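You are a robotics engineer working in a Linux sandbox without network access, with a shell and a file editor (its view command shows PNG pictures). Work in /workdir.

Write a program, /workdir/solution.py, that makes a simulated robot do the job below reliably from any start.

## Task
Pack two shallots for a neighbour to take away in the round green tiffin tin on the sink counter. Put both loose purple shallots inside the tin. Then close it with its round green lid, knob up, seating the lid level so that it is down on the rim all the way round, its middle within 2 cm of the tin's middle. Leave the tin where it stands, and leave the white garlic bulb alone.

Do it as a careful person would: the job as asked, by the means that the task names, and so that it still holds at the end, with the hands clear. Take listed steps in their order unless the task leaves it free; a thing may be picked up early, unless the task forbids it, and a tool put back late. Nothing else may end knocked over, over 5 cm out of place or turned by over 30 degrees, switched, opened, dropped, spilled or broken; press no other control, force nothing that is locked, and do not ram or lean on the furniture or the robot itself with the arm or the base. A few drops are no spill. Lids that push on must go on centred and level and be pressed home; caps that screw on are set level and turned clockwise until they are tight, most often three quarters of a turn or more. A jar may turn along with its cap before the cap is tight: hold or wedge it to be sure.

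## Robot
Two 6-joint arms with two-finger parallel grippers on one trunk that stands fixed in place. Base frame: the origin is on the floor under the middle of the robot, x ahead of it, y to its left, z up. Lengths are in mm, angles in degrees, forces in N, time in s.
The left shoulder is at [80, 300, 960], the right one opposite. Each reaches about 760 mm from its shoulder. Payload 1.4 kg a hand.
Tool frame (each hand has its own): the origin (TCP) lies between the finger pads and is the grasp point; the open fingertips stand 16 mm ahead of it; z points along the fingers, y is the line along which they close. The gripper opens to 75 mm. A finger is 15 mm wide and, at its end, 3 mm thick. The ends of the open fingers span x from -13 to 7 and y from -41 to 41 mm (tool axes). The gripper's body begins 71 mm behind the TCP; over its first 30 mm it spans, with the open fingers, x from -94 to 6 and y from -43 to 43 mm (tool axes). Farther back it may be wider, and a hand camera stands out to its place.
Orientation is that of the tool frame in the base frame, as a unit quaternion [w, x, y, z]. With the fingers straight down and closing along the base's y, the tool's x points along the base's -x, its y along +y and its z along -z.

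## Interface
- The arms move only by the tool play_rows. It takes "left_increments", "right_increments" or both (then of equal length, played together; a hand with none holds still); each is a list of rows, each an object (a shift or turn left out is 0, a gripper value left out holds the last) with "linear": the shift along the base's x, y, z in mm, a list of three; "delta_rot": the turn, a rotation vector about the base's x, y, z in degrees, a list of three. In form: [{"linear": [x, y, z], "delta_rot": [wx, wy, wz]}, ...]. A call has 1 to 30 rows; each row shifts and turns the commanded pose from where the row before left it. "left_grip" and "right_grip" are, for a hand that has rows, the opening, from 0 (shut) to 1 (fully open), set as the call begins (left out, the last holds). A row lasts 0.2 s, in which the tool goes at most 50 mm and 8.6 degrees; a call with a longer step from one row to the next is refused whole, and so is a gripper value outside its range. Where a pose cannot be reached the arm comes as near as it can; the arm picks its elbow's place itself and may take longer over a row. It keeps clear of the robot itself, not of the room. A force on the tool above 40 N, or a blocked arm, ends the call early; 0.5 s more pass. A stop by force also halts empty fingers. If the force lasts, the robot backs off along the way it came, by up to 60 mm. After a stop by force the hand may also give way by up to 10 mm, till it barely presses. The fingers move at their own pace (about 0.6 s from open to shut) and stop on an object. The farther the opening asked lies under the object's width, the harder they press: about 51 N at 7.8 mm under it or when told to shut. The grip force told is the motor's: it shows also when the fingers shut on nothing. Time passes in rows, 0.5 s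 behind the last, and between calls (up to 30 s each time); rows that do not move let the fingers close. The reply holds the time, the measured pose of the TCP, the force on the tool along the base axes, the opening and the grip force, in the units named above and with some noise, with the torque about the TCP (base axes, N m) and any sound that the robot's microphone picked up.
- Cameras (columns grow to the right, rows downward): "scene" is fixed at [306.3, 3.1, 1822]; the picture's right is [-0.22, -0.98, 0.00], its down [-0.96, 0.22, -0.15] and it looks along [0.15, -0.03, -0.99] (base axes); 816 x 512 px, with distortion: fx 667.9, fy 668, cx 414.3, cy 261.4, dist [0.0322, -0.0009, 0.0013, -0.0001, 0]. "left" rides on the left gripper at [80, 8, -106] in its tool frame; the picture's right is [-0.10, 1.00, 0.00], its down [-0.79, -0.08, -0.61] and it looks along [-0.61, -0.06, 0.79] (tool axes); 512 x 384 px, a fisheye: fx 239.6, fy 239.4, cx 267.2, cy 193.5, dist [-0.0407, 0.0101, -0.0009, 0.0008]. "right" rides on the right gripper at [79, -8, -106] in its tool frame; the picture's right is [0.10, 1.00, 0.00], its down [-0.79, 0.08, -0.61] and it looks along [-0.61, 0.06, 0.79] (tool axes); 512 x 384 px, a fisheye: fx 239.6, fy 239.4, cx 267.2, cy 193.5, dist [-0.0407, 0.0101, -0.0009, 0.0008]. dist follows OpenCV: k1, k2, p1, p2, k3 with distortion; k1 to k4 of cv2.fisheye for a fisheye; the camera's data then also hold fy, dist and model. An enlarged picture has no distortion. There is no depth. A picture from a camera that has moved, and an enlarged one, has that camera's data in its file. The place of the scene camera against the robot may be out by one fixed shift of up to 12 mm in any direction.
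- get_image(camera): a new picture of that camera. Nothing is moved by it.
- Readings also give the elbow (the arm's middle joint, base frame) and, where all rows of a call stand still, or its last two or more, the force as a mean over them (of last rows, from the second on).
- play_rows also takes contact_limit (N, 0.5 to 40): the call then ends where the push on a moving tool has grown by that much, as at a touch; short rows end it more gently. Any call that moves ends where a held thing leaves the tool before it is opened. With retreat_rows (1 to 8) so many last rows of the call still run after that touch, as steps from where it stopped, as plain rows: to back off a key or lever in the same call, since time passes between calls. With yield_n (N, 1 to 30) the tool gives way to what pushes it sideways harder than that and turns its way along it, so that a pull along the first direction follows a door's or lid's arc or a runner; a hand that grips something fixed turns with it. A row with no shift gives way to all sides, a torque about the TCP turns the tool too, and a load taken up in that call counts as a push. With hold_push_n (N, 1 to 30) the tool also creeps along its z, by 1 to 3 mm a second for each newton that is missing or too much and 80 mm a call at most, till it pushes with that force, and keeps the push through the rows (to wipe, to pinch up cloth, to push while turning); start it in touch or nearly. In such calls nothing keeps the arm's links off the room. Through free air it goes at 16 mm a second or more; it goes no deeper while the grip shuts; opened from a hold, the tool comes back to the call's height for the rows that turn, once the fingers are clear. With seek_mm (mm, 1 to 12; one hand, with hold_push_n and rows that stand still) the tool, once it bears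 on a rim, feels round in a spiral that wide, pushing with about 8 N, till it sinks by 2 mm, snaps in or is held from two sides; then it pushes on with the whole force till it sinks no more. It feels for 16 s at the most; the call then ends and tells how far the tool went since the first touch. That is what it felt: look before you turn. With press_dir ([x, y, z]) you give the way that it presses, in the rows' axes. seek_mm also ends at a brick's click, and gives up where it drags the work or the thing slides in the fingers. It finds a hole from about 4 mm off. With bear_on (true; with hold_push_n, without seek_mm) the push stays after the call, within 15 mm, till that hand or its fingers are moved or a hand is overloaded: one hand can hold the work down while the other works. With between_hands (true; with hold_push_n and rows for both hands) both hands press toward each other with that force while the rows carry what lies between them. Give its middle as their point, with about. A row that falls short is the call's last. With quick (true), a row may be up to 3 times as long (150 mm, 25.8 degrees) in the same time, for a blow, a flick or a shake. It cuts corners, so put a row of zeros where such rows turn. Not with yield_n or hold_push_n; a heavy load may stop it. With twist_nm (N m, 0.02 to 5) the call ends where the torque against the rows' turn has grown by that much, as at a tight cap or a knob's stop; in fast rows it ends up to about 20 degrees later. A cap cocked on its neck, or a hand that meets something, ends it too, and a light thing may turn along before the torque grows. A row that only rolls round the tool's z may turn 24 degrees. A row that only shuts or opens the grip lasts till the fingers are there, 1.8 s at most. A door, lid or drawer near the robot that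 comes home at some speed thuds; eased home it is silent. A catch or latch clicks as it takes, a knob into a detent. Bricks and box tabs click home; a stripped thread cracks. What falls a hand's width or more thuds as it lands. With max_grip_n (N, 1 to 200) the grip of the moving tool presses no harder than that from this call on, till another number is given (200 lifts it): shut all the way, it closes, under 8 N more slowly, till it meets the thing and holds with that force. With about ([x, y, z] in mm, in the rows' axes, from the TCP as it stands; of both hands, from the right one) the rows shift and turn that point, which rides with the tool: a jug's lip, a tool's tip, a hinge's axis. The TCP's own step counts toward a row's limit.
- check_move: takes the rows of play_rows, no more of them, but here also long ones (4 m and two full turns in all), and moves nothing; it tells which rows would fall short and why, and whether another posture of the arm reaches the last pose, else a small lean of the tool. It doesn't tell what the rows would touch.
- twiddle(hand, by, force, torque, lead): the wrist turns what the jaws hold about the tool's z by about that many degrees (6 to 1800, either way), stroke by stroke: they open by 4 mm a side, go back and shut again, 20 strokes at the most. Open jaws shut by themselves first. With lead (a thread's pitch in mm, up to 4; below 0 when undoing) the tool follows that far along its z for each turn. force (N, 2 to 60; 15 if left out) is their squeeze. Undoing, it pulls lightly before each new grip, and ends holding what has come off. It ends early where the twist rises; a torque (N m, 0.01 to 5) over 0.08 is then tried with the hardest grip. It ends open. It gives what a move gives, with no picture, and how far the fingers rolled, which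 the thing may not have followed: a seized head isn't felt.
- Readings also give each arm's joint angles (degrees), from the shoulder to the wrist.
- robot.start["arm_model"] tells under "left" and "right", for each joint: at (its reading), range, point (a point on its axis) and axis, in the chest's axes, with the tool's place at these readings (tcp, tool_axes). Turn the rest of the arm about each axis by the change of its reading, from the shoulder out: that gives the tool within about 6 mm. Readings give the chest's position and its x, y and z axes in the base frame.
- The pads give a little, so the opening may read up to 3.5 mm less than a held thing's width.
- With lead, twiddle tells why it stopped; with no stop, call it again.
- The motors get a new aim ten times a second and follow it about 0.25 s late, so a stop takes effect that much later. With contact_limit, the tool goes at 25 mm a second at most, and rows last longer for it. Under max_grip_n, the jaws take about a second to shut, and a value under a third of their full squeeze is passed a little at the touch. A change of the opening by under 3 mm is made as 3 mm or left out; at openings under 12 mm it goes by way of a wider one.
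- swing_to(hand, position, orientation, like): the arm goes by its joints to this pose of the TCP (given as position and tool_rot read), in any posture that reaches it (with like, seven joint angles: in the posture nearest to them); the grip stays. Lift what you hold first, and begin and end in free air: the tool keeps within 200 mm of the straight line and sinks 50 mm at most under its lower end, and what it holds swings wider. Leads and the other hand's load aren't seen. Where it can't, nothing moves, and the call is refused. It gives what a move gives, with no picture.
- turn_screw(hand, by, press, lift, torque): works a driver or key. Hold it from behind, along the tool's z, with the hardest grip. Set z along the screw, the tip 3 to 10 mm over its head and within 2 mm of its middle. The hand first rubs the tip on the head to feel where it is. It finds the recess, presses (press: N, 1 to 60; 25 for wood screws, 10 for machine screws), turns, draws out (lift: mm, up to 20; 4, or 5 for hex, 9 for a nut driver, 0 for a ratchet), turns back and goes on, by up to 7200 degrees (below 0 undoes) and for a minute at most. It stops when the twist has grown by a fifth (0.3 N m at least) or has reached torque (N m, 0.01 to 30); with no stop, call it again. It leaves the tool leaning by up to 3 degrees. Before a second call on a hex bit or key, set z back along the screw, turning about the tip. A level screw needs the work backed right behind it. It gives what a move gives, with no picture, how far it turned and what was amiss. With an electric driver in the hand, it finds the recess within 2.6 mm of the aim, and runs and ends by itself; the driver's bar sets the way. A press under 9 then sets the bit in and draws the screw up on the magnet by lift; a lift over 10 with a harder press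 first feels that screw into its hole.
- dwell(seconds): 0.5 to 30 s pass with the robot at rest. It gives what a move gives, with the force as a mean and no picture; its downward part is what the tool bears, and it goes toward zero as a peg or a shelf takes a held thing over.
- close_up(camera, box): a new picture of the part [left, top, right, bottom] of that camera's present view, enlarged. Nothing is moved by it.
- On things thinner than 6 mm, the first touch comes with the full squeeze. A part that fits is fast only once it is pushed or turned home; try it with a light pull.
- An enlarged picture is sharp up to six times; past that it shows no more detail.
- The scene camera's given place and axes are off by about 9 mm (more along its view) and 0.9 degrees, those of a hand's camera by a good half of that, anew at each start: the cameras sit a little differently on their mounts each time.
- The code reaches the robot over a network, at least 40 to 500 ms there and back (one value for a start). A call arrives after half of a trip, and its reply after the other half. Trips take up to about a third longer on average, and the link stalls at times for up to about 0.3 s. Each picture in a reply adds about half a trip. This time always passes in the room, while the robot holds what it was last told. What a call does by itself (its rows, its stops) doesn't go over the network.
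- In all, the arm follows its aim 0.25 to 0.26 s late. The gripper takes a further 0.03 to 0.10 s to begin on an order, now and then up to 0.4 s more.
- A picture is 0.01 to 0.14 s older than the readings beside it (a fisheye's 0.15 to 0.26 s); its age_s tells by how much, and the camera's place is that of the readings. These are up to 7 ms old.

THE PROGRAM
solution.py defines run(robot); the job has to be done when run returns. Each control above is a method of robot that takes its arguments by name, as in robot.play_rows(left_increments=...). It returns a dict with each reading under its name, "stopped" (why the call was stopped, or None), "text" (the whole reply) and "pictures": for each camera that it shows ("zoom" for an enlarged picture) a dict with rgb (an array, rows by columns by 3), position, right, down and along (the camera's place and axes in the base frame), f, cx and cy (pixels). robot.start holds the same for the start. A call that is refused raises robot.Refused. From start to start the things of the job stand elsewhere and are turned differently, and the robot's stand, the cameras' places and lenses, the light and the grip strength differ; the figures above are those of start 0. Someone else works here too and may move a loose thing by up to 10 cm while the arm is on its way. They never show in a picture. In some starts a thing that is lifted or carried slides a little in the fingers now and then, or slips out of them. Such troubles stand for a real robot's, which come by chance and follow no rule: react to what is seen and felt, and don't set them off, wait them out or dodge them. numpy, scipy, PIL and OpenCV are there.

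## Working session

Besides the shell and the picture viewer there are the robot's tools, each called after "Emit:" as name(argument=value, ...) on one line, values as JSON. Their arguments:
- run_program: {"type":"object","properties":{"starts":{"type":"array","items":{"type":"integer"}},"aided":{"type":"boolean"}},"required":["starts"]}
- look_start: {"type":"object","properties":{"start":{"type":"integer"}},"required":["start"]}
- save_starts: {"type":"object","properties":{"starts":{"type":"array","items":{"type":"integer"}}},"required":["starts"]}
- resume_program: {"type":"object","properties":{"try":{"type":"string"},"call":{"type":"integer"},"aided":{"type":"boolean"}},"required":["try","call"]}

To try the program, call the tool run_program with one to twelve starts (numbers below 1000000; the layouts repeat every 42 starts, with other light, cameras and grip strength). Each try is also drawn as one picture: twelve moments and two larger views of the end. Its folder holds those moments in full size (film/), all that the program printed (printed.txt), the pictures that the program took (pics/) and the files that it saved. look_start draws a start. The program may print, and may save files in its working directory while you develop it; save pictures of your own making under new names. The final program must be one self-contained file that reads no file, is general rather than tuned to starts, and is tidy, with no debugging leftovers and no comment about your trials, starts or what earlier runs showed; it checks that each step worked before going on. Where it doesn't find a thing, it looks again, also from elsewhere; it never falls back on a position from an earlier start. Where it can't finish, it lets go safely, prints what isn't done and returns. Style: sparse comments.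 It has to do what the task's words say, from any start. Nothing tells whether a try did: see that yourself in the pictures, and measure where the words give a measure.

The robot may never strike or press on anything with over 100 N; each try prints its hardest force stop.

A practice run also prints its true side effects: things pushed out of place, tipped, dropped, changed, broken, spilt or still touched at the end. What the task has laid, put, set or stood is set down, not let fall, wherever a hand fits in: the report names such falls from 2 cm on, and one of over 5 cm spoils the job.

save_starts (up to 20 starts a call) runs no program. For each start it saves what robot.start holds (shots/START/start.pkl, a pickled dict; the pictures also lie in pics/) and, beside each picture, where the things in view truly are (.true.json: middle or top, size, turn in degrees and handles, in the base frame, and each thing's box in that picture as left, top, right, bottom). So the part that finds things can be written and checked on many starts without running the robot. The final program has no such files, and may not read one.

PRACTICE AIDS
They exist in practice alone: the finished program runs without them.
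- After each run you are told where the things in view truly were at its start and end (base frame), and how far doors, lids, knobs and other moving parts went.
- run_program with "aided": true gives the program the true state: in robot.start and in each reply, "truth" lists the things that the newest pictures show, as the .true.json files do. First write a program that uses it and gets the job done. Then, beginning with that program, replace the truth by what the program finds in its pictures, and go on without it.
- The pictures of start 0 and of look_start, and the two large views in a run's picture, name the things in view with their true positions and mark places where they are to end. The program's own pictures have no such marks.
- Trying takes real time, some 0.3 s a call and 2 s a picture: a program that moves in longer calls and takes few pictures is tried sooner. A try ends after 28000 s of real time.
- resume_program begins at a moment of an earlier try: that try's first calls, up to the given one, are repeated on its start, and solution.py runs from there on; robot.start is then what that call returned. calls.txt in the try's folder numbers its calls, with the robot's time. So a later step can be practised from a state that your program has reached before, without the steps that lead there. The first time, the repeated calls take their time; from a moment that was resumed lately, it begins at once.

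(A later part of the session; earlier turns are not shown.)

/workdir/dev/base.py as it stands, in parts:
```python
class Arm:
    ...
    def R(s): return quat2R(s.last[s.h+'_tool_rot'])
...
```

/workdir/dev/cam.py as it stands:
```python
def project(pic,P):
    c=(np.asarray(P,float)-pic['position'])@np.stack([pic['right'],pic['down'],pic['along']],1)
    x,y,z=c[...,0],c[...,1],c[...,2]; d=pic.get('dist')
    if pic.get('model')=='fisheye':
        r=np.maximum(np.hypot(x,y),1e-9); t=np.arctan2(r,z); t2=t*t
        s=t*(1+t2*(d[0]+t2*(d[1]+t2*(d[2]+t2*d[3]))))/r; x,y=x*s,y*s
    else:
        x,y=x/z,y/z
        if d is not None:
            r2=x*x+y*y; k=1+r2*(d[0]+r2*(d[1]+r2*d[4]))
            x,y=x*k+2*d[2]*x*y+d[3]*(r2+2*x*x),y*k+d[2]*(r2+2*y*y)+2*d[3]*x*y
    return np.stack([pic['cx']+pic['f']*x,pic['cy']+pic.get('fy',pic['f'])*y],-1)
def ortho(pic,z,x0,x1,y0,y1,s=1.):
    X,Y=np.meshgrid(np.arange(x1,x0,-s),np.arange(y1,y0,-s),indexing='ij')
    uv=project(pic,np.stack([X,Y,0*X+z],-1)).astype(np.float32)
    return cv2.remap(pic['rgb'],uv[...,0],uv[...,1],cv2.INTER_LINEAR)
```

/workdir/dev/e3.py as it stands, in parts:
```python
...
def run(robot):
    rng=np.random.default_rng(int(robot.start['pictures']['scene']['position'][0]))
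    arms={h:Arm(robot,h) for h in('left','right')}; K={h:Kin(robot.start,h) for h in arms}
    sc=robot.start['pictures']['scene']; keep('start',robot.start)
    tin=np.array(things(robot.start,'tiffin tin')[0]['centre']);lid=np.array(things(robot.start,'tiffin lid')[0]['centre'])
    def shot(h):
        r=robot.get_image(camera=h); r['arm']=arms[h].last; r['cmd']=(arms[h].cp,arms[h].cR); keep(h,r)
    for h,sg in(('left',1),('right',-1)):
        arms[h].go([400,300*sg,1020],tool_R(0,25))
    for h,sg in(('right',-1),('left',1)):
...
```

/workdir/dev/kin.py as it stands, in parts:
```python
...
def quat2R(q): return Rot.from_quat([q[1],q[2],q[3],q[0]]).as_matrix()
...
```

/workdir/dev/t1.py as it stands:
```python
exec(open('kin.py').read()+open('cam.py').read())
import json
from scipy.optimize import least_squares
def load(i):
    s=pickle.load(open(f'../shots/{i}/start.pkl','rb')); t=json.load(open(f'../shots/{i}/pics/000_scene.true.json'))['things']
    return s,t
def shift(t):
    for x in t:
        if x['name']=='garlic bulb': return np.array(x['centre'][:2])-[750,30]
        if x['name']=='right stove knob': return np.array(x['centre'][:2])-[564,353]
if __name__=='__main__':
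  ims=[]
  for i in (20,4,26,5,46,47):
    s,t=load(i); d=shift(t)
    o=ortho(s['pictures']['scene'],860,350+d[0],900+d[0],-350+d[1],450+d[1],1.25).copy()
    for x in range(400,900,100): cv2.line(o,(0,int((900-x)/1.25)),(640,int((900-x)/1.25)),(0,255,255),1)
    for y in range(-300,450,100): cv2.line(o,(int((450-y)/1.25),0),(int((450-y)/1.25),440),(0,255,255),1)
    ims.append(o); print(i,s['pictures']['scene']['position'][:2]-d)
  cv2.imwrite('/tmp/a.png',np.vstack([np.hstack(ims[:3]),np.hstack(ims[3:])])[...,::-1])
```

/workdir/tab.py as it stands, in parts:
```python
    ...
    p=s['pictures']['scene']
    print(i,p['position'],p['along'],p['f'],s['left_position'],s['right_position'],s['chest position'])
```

Emit:
run_program(starts=[0,1,4,22], aided=true)

```text
start 0: the program ran to its end; ended at 58 s after 40 calls; force stops 0; side effects: none; picture: runs/007_start0/film.png
truly, at the start (base frame, mm): shallot middle [634.0, 95.0, 880.0], turned 75.0 degrees; tiffin top [561.0, -110.0, 864.0], turned 62.0 degrees; shallot middle [508.0, -247.0, 881.0], turned 38.0 degrees; tiffin lid middle [482.0, 104.0, 888.0], turned -179.0 degrees; tiffin tin middle [561.0, -110.0, 890.0], turned 62.0 degrees; right stove knob middle [564.0, 303.0, 932.0], turned to -0.0 degrees (shut 0.0, open 160.0)
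truly, at the end (base frame, mm): shallot middle [634.0, 95.0, 880.0], turned 75.0 degrees; tiffin top [561.0, -110.0, 864.0], turned 62.0 degrees; shallot middle [508.0, -247.0, 881.0], turned 38.0 degrees; tiffin lid middle [482.0, 104.0, 888.0], turned -179.0 degrees; tiffin tin middle [561.0, -110.0, 890.0], turned 62.0 degrees; right stove knob middle [564.0, 303.0, 932.0], turned to -0.0 degrees (shut 0.0, open 160.0)
truly, parts that move: right stove knob turns from 0 (shut) to 160 (open) degrees: -0 at the start, -0 to -0 on the way, -0 at the end; left stove knob turns from 0 (shut) to 160 (open) degrees: -0 at the start, -0 to -0 on the way, -0 at the end
0. 1020.] err [ 0.1 -1.6 -1.9] [-0.3  0.4 -0.2] F [0.2, 0.5, 0.6] w 75.0 0.2 None
right [ 479. -130.  993.] err [ 0.6 -1.3  4.5] dq [ 0.  -0.5 -0.2  0.1  0.5 -0.1] mv [ 16.   5.  12. -41. -15.   1.] None 
right [ 525. -149. 1013.] err [-0.8 -0.9  0.6] dq [-0.2 -0.9  1.4 -0.9 -0.4 -0.3] mv [  3.  29. -56.  49.  22.   7.] None 
right [ 488. -141.  996.] err [ 1.6 -0.3 -3.4] dq [-0.2  0.8 -0.6  0.5 -0.2 -0.2] mv [  4. -30.  56. -49.   8.  11.] None 
right [ 491. -148. 1027.] err [-1.6  0.3  0.7] dq [ 0.2 -0.5  0.6 -0.3  0.2  0.2] mv [ -2.  13. -32.  34.  -6. -13.] None 
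right [511. -97. 996.] err [ 0.9 -2.6 -5.2] dq [-0.2  0.6  0.1  0.   0.3  0.2] mv [  1.  -4.  20. -30. -18. -30.] None 
right [544. -71. 995.] err [-0.3 -1.1  3. ] dq [-0.  -0.9  1.  -0.8  0.1 -0.4] mv [ -2.  18. -31.  21.  -4.  19.] None 
right [ 535. -119.  999.] err [-0.6  2.  -5.7] dq [ 0.2  0.8 -0.4  0.5 -0.1  0. ] mv [ -2.  -9.  13.  -5.   4. -22.] None 
right [ 575. -112. 1008.] err [ 0.1 -2.   2.2] dq [-0.3 -0.6  0.6 -0.5 -0.3 -0.5] mv [  2.   8. -13.   2.  14.  19.] None 
right [ 500.  -60. 1280.] err [ 3.  -0.8 -3.1] dq [-0.2  0.5 -0.2  0.2  0.2  0.4] mv [  8. -34.  25. -44.  -5.  -7.] None 
right [ 500.  -60. 1280.] err [-1.9 -0.4  4. ] dq [ 0.1 -0.2 -0.5  0.5  0.2 -0.4] mv [ -9.   1.   6.  -7. -10.  88.] None 
right [ 400 -330 1020] err [0.5 2.3 0.1] dq [ 0.2 -0.1  0.1 -0.3 -0.3  0.3] mv [-26.   3.  -1.  70.   8. -78.] None 
left [502.  36. 990.] err [-1.5  2.9  1.3] dq [-0.1 -0.6  0.5  0.2  0.2 -0.3] mv [ 27.  34. -35.  -7. -11.   3.] None 
left [ 509.  -61. 1005.] err [-2.8  0.7  3.6] dq [-0.  -0.9  0.7  0.  -0.4  0.3] mv [12.  6. -8. -9. 12. -4.] None 
left [ 437.   47. 1007.] err [ 0.5 -4.5 -3.3] dq [ 0.3  0.7 -0.2 -0.4 -0.4 -0.1] mv [ -5. -14.  15.  17.   2.  10.] None 
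left [ 505.  -95. 1035.] err [0.5 2.  5.2] dq [-0.1 -0.6  0.1  0.   0.3  0.3] mv [  4.  22. -33.  -9. -16. -13.] None 
left [ 415.   79. 1001.] err [ 0.1 -1.9 -3.1] dq [ 0.1  0.8 -0.5  0.3 -0.2 -0.1] mv [ -7. -39.  61. -10.  15.  13.] None 
left [ 486. -136. 1005.] err [0.5 3.2 3.4] dq [-0.2 -0.9  1.  -0.3  0.1  0.1] mv [ 11.  37. -48.  -3. -15. -15.] None 
left [ 411.   90. 1030.] err [-0.6 -1.5 -2.5] dq [ 0.2  0.4 -0.1  0.2 -0.2 -0.4] mv [-11. -48.  59.  -8.  22.  33.] None 
left [ 474.  -71. 1000.] err [2.  1.2 3.5] dq [-0.1 -0.5  0.4 -0.5  0.3  0.2] mv [  8.  42. -52.  17. -17. -32.] None 
left [ 400  330 1020] err [ 2.5 -0.7 -0.9] dq [ 0.   0.5 -0.3 -0.2 -0.3  0. ] mv [-45. -37.  40.  12.   6.  -1.] None

start 1: the program ran to its end; ended at 45 s after 36 calls; force stops 0; side effects: none; picture: runs/007_start1/film.png
truly, at the start (base frame, mm): shallot middle [669.0, 88.0, 880.0], turned -63.0 degrees; tiffin top [483.0, -41.0, 864.0], turned 77.0 degrees; shallot middle [512.0, -161.0, 881.0], turned 164.0 degrees; tiffin lid middle [496.0, 169.0, 888.0], turned 21.0 degrees; tiffin tin middle [483.0, -41.0, 890.0], turned 77.0 degrees; right stove knob middle [564.0, 353.0, 932.0], turned to -0.0 degrees (shut 0.0, open 160.0); garlic bulb middle [750.0, 30.0, 884.0], turned -90.0 degrees
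truly, at the end (base frame, mm): shallot middle [669.0, 88.0, 880.0], turned -63.0 degrees; tiffin top [483.0, -41.0, 864.0], turned 77.0 degrees; shallot middle [512.0, -161.0, 881.0], turned 164.0 degrees; tiffin lid middle [496.0, 169.0, 888.0], turned 21.0 degrees; tiffin tin middle [483.0, -41.0, 890.0], turned 77.0 degrees; right stove knob middle [564.0, 353.0, 932.0], turned to -0.0 degrees (shut 0.0, open 160.0)
truly, parts that move: right stove knob turns from 0 (shut) to 160 (open) degrees: -0 at the start, -0 to -0 on the way, -0 at the end
left t 1.8 cmd [ 400.  300. 1020.] err [ 0.  -0.8 -3.5] [ 0.2  1.  -0.2] F [2.5, -0.5, -0.9] w 75.0 0.0 None
right t 3.6 cmd [ 400. -300. 1020.] err [ 0.7 -1.5 -4.7] [-0.1  0.8 -0.1] F [-0.8, -0.7, -2.4] w 75.0 0.0 None
right [511. -63. 995.] err [-2.  -0.3  3.7] dq [-0.  -0.8  0.7 -0.1 -0.3 -0.3] mv [ 27.  43. -54.  12.   7.  33.] None 
right [ 431.  -80. 1003.] err [ 1.8  0.7 -1.4] dq [-0.   0.6 -0.5  0.1  0.1  0.3] mv [  4. -41.  65. -45.  -3. -19.] None 
right [ 3.960e+02 -1.000e+00  1.002e+03] err [-0.5 -2.4 -0.3] dq [-0.2 -0.6  0.9 -0.5 -0.3 -0.3] mv [ 11.  13. -21.  19.   1.   8.] None 
right [ 501.  -45. 1025.] err [-0.8 -2.4  2.5] dq [-0.1 -0.9  0.8 -0.3  0.3  0.3] mv [-14.  19. -33.  15. -15. -29.] None 
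right [ 463.  -23. 1000.] err [ 1.8 -1.3 -4.6] dq [-0.3  0.4  0.3 -0.4 -0.3 -0.6] mv [ 4. -5. 14. -6.  2.  9.] None 
right [ 477.  -75. 1025.] err [ 0.2  0.  -9.4] dq [-0.   0.7  0.9 -0.6 -0.3 -0.7] mv [-5. -2. -3.  6.  2.  2.] None 
right [ 493.    8. 1023.] err [ 1.4  0.4 -0.1] dq [-0.2  0.4 -0.7  0.1 -0.3  0.2] mv [  8.  18. -29.   9.   1.  -7.] None 
right [ 445.  -52. 1035.] err [-1.6 -0.8 -9.8] dq [0.1 0.7 0.7 0.  0.3 0.3] mv [ -2. -24.  37. -12.  -1. -10.] None 
right [ 400 -330 1020] err [ 3.7 -0.3  0.9] dq [-0.1  0.7 -0.9  0.  -0.3 -0.3] mv [-38. -20.  25.   2.   3.   9.] None 
left [ 456.  166. 1022.] err [ 0.4  0.8 -2.3] dq [-0.   0.6 -0.4  0.6  0.2  0.4] mv [ 16.  -4.  14. -35.  -8. -11.] None 
left [ 423.  -24. 1032.] err [-1.6  3.1  4.5] dq [-0.3 -1.9  2.5 -1.1 -0.3 -0. ] mv [ 25.  45. -76.  56.   5.  -3.] None 
left [ 474.  113. 1007.] err [-0.  -0.2 -4.2] dq [ 0.1  0.6 -0.1  0.2  0.4  0.3] mv [-19. -18.  36. -20.  -6.  -8.] None 
left [444. -54. 994.] err [ 0.1  1.2 -5.1] dq [-0.2  0.8 -0.7  1.1 -0.5 -0.3] mv [ 21.  -4.  20. -38.   9.   2.] None 
left [ 442.  160. 1024.] err [0.5 1.5 0.9] dq [ 0.  -0.4  0.5 -0.5  0.4 -0.5] mv [-26.   4. -25.  53.  -4.  16.] None 
left [ 405.  -39. 1007.] err [ 0.2 -0.4 -5.5] dq [-0.1  0.9 -0.4  0.5 -0.3  0.1] mv [ 27.  -4.  17. -34.   6.  -6.] None 
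left [ 488.  108. 1033.] err [ 1. -1. -6.] dq [-0.2  0.8  0.  -0.1 -0.5 -0.5] mv [-15.  -7.   6.  -5.  18.  10.] None 
left [ 398.  -26. 1032.] err [1.1 3.1 2.2] dq [-0.2 -0.9  1.  -0.6  0.1 -0.4] mv [ 14.  12. -24.  24. -12.  16.] None 
left [ 400  330 1020] err [ 1.3  0.  -0.2] dq [ 0.1  0.7 -0.7  0.4  0.3  0.2] mv [-50. -25.  32.  -2.  -9. -21.] None

start 4: the program ran to its end; ended at 61 s after 36 calls; force stops 0; side effects: none; picture: runs/007_start4/film.png
truly, at the start (base frame, mm): shallot middle [678.0, 167.0, 880.0], turned 146.0 degrees; tiffin top [514.0, -70.0, 864.0], turned -68.0 degrees; shallot middle [463.0, -230.0, 881.0], turned 123.0 degrees; tiffin lid middle [487.0, 140.0, 888.0], turned -90.0 degrees; tiffin tin middle [514.0, -70.0, 890.0], turned -68.0 degrees; right stove knob middle [564.0, 353.0, 932.0], turned to -0.0 degrees (shut 0.0, open 160.0); garlic bulb middle [750.0, 30.0, 884.0], turned -90.0 degrees
truly, at the end (base frame, mm): shallot middle [678.0, 167.0, 880.0], turned 146.0 degrees; tiffin top [514.0, -70.0, 864.0], turned -68.0 degrees; shallot middle [463.0, -230.0, 881.0], turned 123.0 degrees; tiffin lid middle [487.0, 140.0, 888.0], turned -90.0 degrees; tiffin tin middle [514.0, -70.0, 890.0], turned -68.0 degrees; right stove knob middle [564.0, 353.0, 932.0], turned to -0.0 degrees (shut 0.0, open 160.0)
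truly, parts that move: right stove knob turns from 0 (shut) to 160 (open) degrees: -0 at the start, -0 to -0 on the way, -0 at the end
left t 1.9 cmd [ 400.  300. 1020.] err [-1.4 -1.2 -5.9] [-0.1  1.  -0.1] F [-0.4, 0.4, -1.3] w 75.0 0.0 None
right t 4.1 cmd [ 400. -300. 1020.] err [ 0.  -1.3 -4.6] [-0.   0.7  0.2] F [0.1, -0.3, -2.4] w 75.0 0.1 None
right [ 500.  -54. 1023.] err [-4.2 -2.3 -0.2] dq [-0.2 -0.7  0.7  0.6 -0.6  0.2] mv [ 31.  22. -21. -18.   6.  -1.] None 
right [ 438.  -91. 1014.] err [ 0.9  0.5 -2.6] dq [-0.2  0.6 -0.4  0.3 -0.4 -0.4] mv [  2. -21.  31. -15.  11.  27.] None 
right [ 480.  -30. 1006.] err [ 0.6 -1.5  6.1] dq [-0.2 -0.1 -1.1  0.7  0.2  0.5] mv [  1.  44. -71.  51. -15. -27.] None 
right [453. -40. 994.] err [ 1.4  1.3 -2.5] dq [-0.1  0.8 -0.7  0.3 -0.5 -0.4] mv [  3. -20.  38. -25.  10.   8.] None 
right [502. -91. 989.] err [-0.4 -0.4  2.9] dq [ 0.  -0.9  1.1 -0.9  0.3  0.5] mv [-10.   8. -12.   7.  -9. -11.] None 
right [ 535.  -76. 1032.] err [ 0.3  0.2 -6.2] dq [-0.2  0.7  0.   0.1 -0.6 -0.4] mv [ 0. -2. -3. -7.  8. 24.] None 
right [ 480.  -98. 1010.] err [ 1.7  2.5 -4. ] dq [ 0.3  0.9 -0.6 -0.   0.3  0.5] mv [ -4.  -5.   9.   7. -22. -38.] None 
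right [ 519. -115.  989.] err [-0.5  2.3  5. ] dq [ 0.2 -0.7  0.3 -0.3 -0.2  0.3] mv [ -1.  21. -32.  20.   6.  -9.] None 
right [ 400 -330 1020] err [ 0.3 -0.4 -0.7] dq [-0.1  0.4 -0.3  0.2 -0.2 -0.5] mv [-29. -46.  61. -20.   1.  22.] None 
left [426. 125. 993.] err [-4.4  1.  -0.9] dq [ 0.  -0.6  1.   0.  -0.2 -0.2] mv [ 24.  15. -12.  -1.   5.  32.] None 
left [ 462. -108. 1016.] err [-1.3  4.   2.1] dq [-0.1 -1.2  1.6 -0.2  0.3  0.4] mv [ 19.  31. -48.  -1. -10. -27.] None 
left [ 458.  104. 1028.] err [ 0.4 -0.8 -3.4] dq [ 0.1  0.8 -0.4  0.4  0.2  0.5] mv [-19. -37.  54. -16.  -6. -33.] None 
left [ 439.  -41. 1040.] err [-1.9  5.1 -0.5] dq [-0.2 -1.2  1.5 -0.2  0.4 -0.2] mv [ 12.  13. -18.  -0.  -7.  20.] None 
left [ 465.   85. 1009.] err [-2.  -1.1  2.5] dq [ 0.2 -0.6  0.5 -0.1 -0.3 -0.5] mv [-10.   7. -13.  26.  17.  17.] None 
left [519. -84. 988.] err [-3.2  2.   3.1] dq [-0.  -0.7  0.5  0.5 -0.2  0.5] mv [ 14.  14.  -9. -27.   5.  -7.] None 
left [ 411.  109. 1015.] err [ 1.4 -1.6 -0.2] dq [ 0.1  0.3 -0.2 -0.3 -0.  -0.2] mv [-13. -43.  51.   0.  -0.  16.] None 
left [ 457. -100. 1008.] err [-1.2  1.3  3.4] dq [-0.2 -0.4  0.1  0.4 -0.4  0.4] mv [ 19.  44. -62.  18.   2. -22.] None 
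left [ 400  330 1020] err [ 1.3  1.3 -1.5] dq [-0.1  0.5 -0.2 -0.1  0.2 -0.1] mv [-53. -45.  56.   2.  -8.  -0.] None

start 22: the program ran to its end; ended at 43 s after 36 calls; force stops 0; side effects: none; picture: runs/007_start22/film.png
truly, at the start (base frame, mm): shallot middle [694.0, -3.0, 880.0], turned -175.0 degrees; tiffin top [563.0, -60.0, 864.0], turned -91.0 degrees; shallot middle [472.0, -187.0, 881.0], turned -60.0 degrees; tiffin lid middle [487.0, 90.0, 888.0], turned -90.0 degrees; tiffin tin middle [563.0, -60.0, 890.0], turned -91.0 degrees; right stove knob middle [564.0, 303.0, 932.0], turned to -0.0 degrees (shut 0.0, open 160.0)
truly, at the end (base frame, mm): shallot middle [694.0, -3.0, 880.0], turned -175.0 degrees; tiffin top [563.0, -60.0, 864.0], turned -91.0 degrees; shallot middle [472.0, -187.0, 881.0], turned -60.0 degrees; tiffin lid middle [487.0, 90.0, 888.0], turned -90.0 degrees; tiffin tin middle [563.0, -60.0, 890.0], turned -91.0 degrees; right stove knob middle [564.0, 303.0, 932.0], turned to -0.0 degrees (shut 0.0, open 160.0)
truly, parts that move: right stove knob turns from 0 (shut) to 160 (open) degrees: -0 at the start, -0 to -0 on the way, -0 at the end; left stove knob turns from 0 (shut) to 160 (open) degrees: -0 at the start, -0 to -0 on the way, -0 at the end
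left t 1.8 cmd [ 400.  300. 1020.] err [ 0.5 -1.2 -2.3] [ 0.2  0.8 -0.2] F [2.5, 0.7, 1.0] w 75.0 0.0 None
right t 3.6 cmd [ 400. -300. 1020.] err [-1.2 -0.3 -4.6] [0.1 1.1 0.2] F [1.1, -0.5, -0.8] w 75.0 0.1 None
right [ 597.  -77. 1009.] err [-2.1 -2.4  3.4] dq [-0.2 -0.8  0.6  0.1 -0.   0.2] mv [ 20.  43. -50. -11. -12.  -6.] None 
right [ 564.  -92. 1017.] err [ 0.4 -2.  -5.5] dq [-0.2  0.4  0.2  0.1 -0.3 -0.5] mv [  7. -17.  28. -17.  29.  15.] None 
right [505. -99. 991.] err [ 1.8  3.9 -2.4] dq [ 0.3  0.9 -0.8  0.   0.1  0.3] mv [ -2.  -6.   8.   8. -15.  -7.] None 
right [ 550.  -22. 1017.] err [-3.4 -3.9 -0.5] dq [-0.1 -1.   1.6 -0.1  0.3  0.5] mv [  1.  11. -16.  -4. -16.  -7.] None 
right [ 507.  -61. 1011.] err [-2.7  3.7 -3.4] dq [ 0.5  0.2  0.4 -0.1 -0.  -0.5] mv [ -1. -14.  22.  -8.   4.  10.] None 
right [ 475.  -59. 1035.] err [-0.7 -1.3  2.9] dq [-0.3 -0.8  0.6 -0.3 -0.4  0.3] mv [  9.  13. -34.  39.  21.  -5.] None 
right [509. -46. 993.] err [-0.4  1.3 -3.5] dq [ 0.2  0.6 -0.3  0.3  0.  -0.3] mv [ -2.  -7.  27. -33.  -1.   7.] None 
right [575. -51. 999.] err [-1.9  0.5  2.2] dq [ 0.2 -0.3 -0.   0.4  0.3  0.2] mv [ -5.   9. -12.  -3.  -8. -14.] None 
right [ 400 -330 1020] err [ 4.4  0.8 -0.6] dq [ 0.4  1.  -0.9 -0.1  0.4 -0.1] mv [-32. -32.  27.  29.  -3.   0.] None 
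left [ 399.   80. 1001.] err [-0.5  2.1  4.7] dq [-0.2 -0.5 -0.4  0.6  0.2  0.4] mv [ 32.   2.   7. -21. -11. -29.] None 
left [ 492.  -79. 1009.] err [0.9 0.9 6. ] dq [-0.1 -0.8  0.6 -0.6  0.  -0.4] mv [  7.  37. -50.   5.   0.  31.] None 
left [ 425.   65. 1025.] err [ 0.  -4.1 -2.4] dq [ 0.5  0.8 -0.5  0.2 -0.1  0. ] mv [ -5. -25.  28.   9.  12.   1.] None 
left [ 491.  -27. 1006.] err [-1.   4.6  1.3] dq [-0.3 -0.7  0.5  0.4  0.3 -0.2] mv [  3.  10.  -2. -25.  -4.  -0.] None 
left [432.  88. 985.] err [-0.  -0.8 -4. ] dq [ 0.   0.2  0.5 -0.6 -0.3 -0.3] mv [ -6. -15.  18.  11.   5.   3.] None 
left [510. -30. 990.] err [0.6 1.8 4.2] dq [-0.1 -1.   1.1 -0.9  0.3  0.2] mv [  5.  26. -35.   3.  -7. -14.] None 
left [ 463.   53. 1006.] err [ 2.2 -1.9 -4.4] dq [ 0.1  0.9 -0.5 -0.2  0.3 -0.1] mv [-6. -9.  6. 15. -1. 16.] None 
left [488. -96. 986.] err [-2.   1.8  0.4] dq [ 0.1 -1.3  2.3 -1.   0.5  0.5] mv [ 10.  22. -27.  -5. -10. -12.] None 
left [ 400  330 1020] err [ 1.6 -2.2 -1.7] dq [ 0.4  0.6 -0.2  0.   0.  -0.3] mv [-45. -47.  55.   7.  11.  -1.] None
```

```bash
cd /workdir/dev; cat > t2.py <<'E'
exec(open('kin.py').read()+open('cam.py').read())
log=dict(pickle.load(open('../runs/007_start0/log.pkl','rb')))
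ims=[]
for name,(a,b),off in (('top',(1,2),[-40,0,0]),('side',(0,2),[0,0,0])):
    pic=log[name]['pictures']['zoom']; p=np.array(log[name]['arm']['right_position']);R=quat2R(log[name]['arm']['right_tool_rot'])
    s=.4
    U,V=np.meshgrid(np.arange(-140,140,s),np.arange(40,-280,-s))
    T=np.zeros(U.shape+(3,))+off;T[...,a]=U;T[...,b]=V
    uv=project(pic,T@R.T+p).astype(np.float32)
    o=cv2.remap(pic['rgb'],uv[...,0],uv[...,1],cv2.INTER_CUBIC)
    o=(255*(o/255.)**.6).astype(np.uint8)
    for u in range(-120,140,20):
        cv2.line(o,(int((u+140)/s),0),(int((u+140)/s),800),(0,255,255) if u else (255,0,0),1); cv2.putText(o,str(u),(int((u+140)/s)+2,12),0,.4,(255,0,0),1)
    for v in range(-260,40,20):
        cv2.line(o,(0,int((40-v)/s)),(700,int((40-v)/s)),(0,255,255) if v else (255,0,0),1); cv2.putText(o,str(v),(2,int((40-v)/s)-2),0,.4,(255,0,0),1)
    ims.append(o)
cv2.imwrite('/tmp/a.png',np.hstack(ims)[...,::-1])
E
python3 t2.py
```

```text
(no output)
```

View /tmp/a.png

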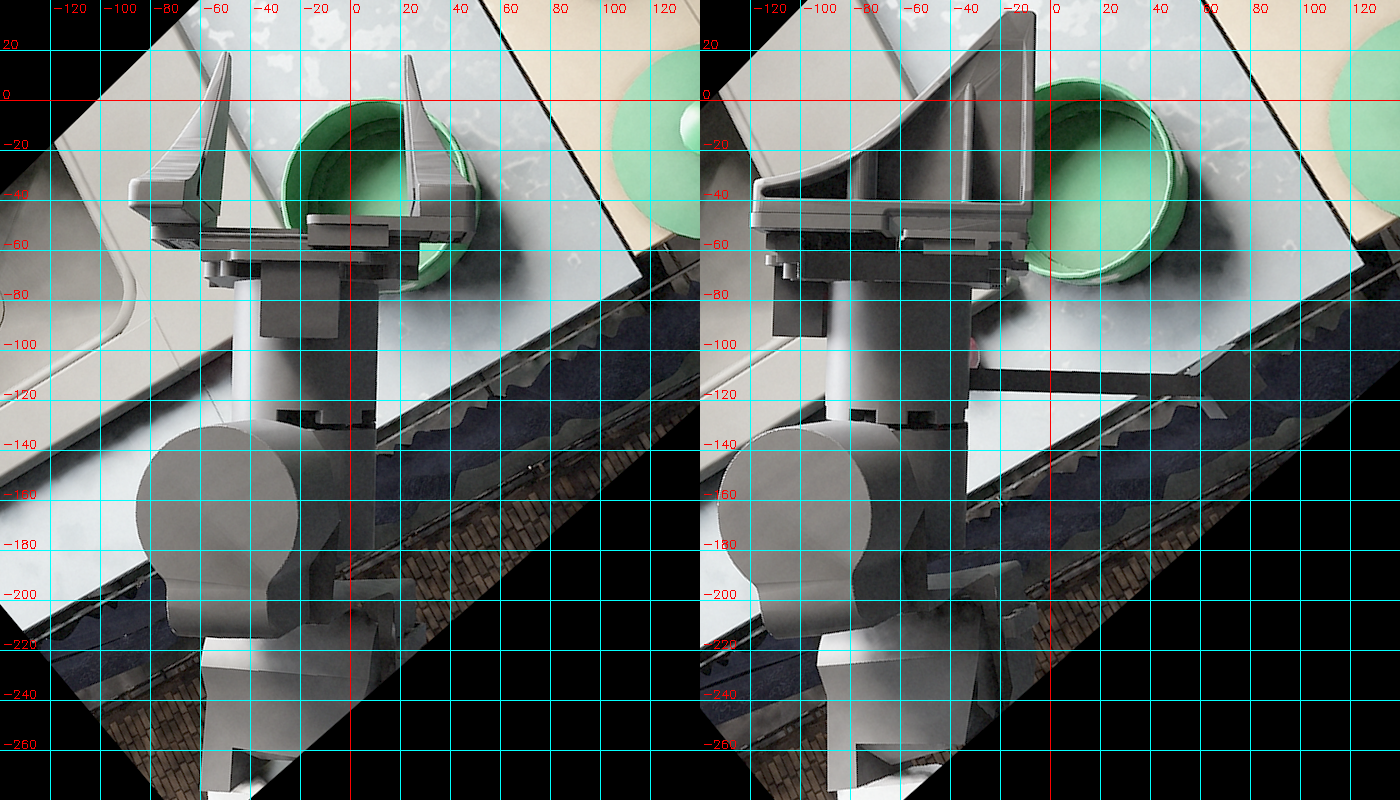

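```bash
cd /workdir/dev
cat > t3.py <<'E'
from t1 import *
def feats(rgb):
    f=cv2.GaussianBlur(rgb.astype(np.float32),(0,0),.8)+10
    r,g,b=f[...,0],f[...,1],f[...,2]
    return np.log(g/np.maximum(r,b)), np.log(r/g), np.log(b/g)
def vis(rgb):
    G,rg,bg=feats(rgb)
    o=np.zeros_like(rgb); o[...,1]=np.clip(G/.4,0,1)*255
    P=np.minimum(rg,(rg+3*bg)/1.5)
    o[...,0]=np.clip(P/.6,0,1)*255
    return o
rows=[]
for st,ks in((0,(1,12)),(1,(2,9)),(4,(3,10)),(22,(1,14))):
    log=pickle.load(open(f'../runs/007_start{st}/log.pkl','rb'))
    ims=[list(log[k][1]['pictures'].values())[0]['rgb'] for k in ks]
    rows.append(np.hstack([cv2.resize(x,(400,300),interpolation=cv2.INTER_AREA) for im in ims for x in (im,vis(im))]))
cv2.imwrite('/tmp/a.png',np.vstack(rows)[...,::-1])
E
python3 t3.py
```

```text
(no output)
```

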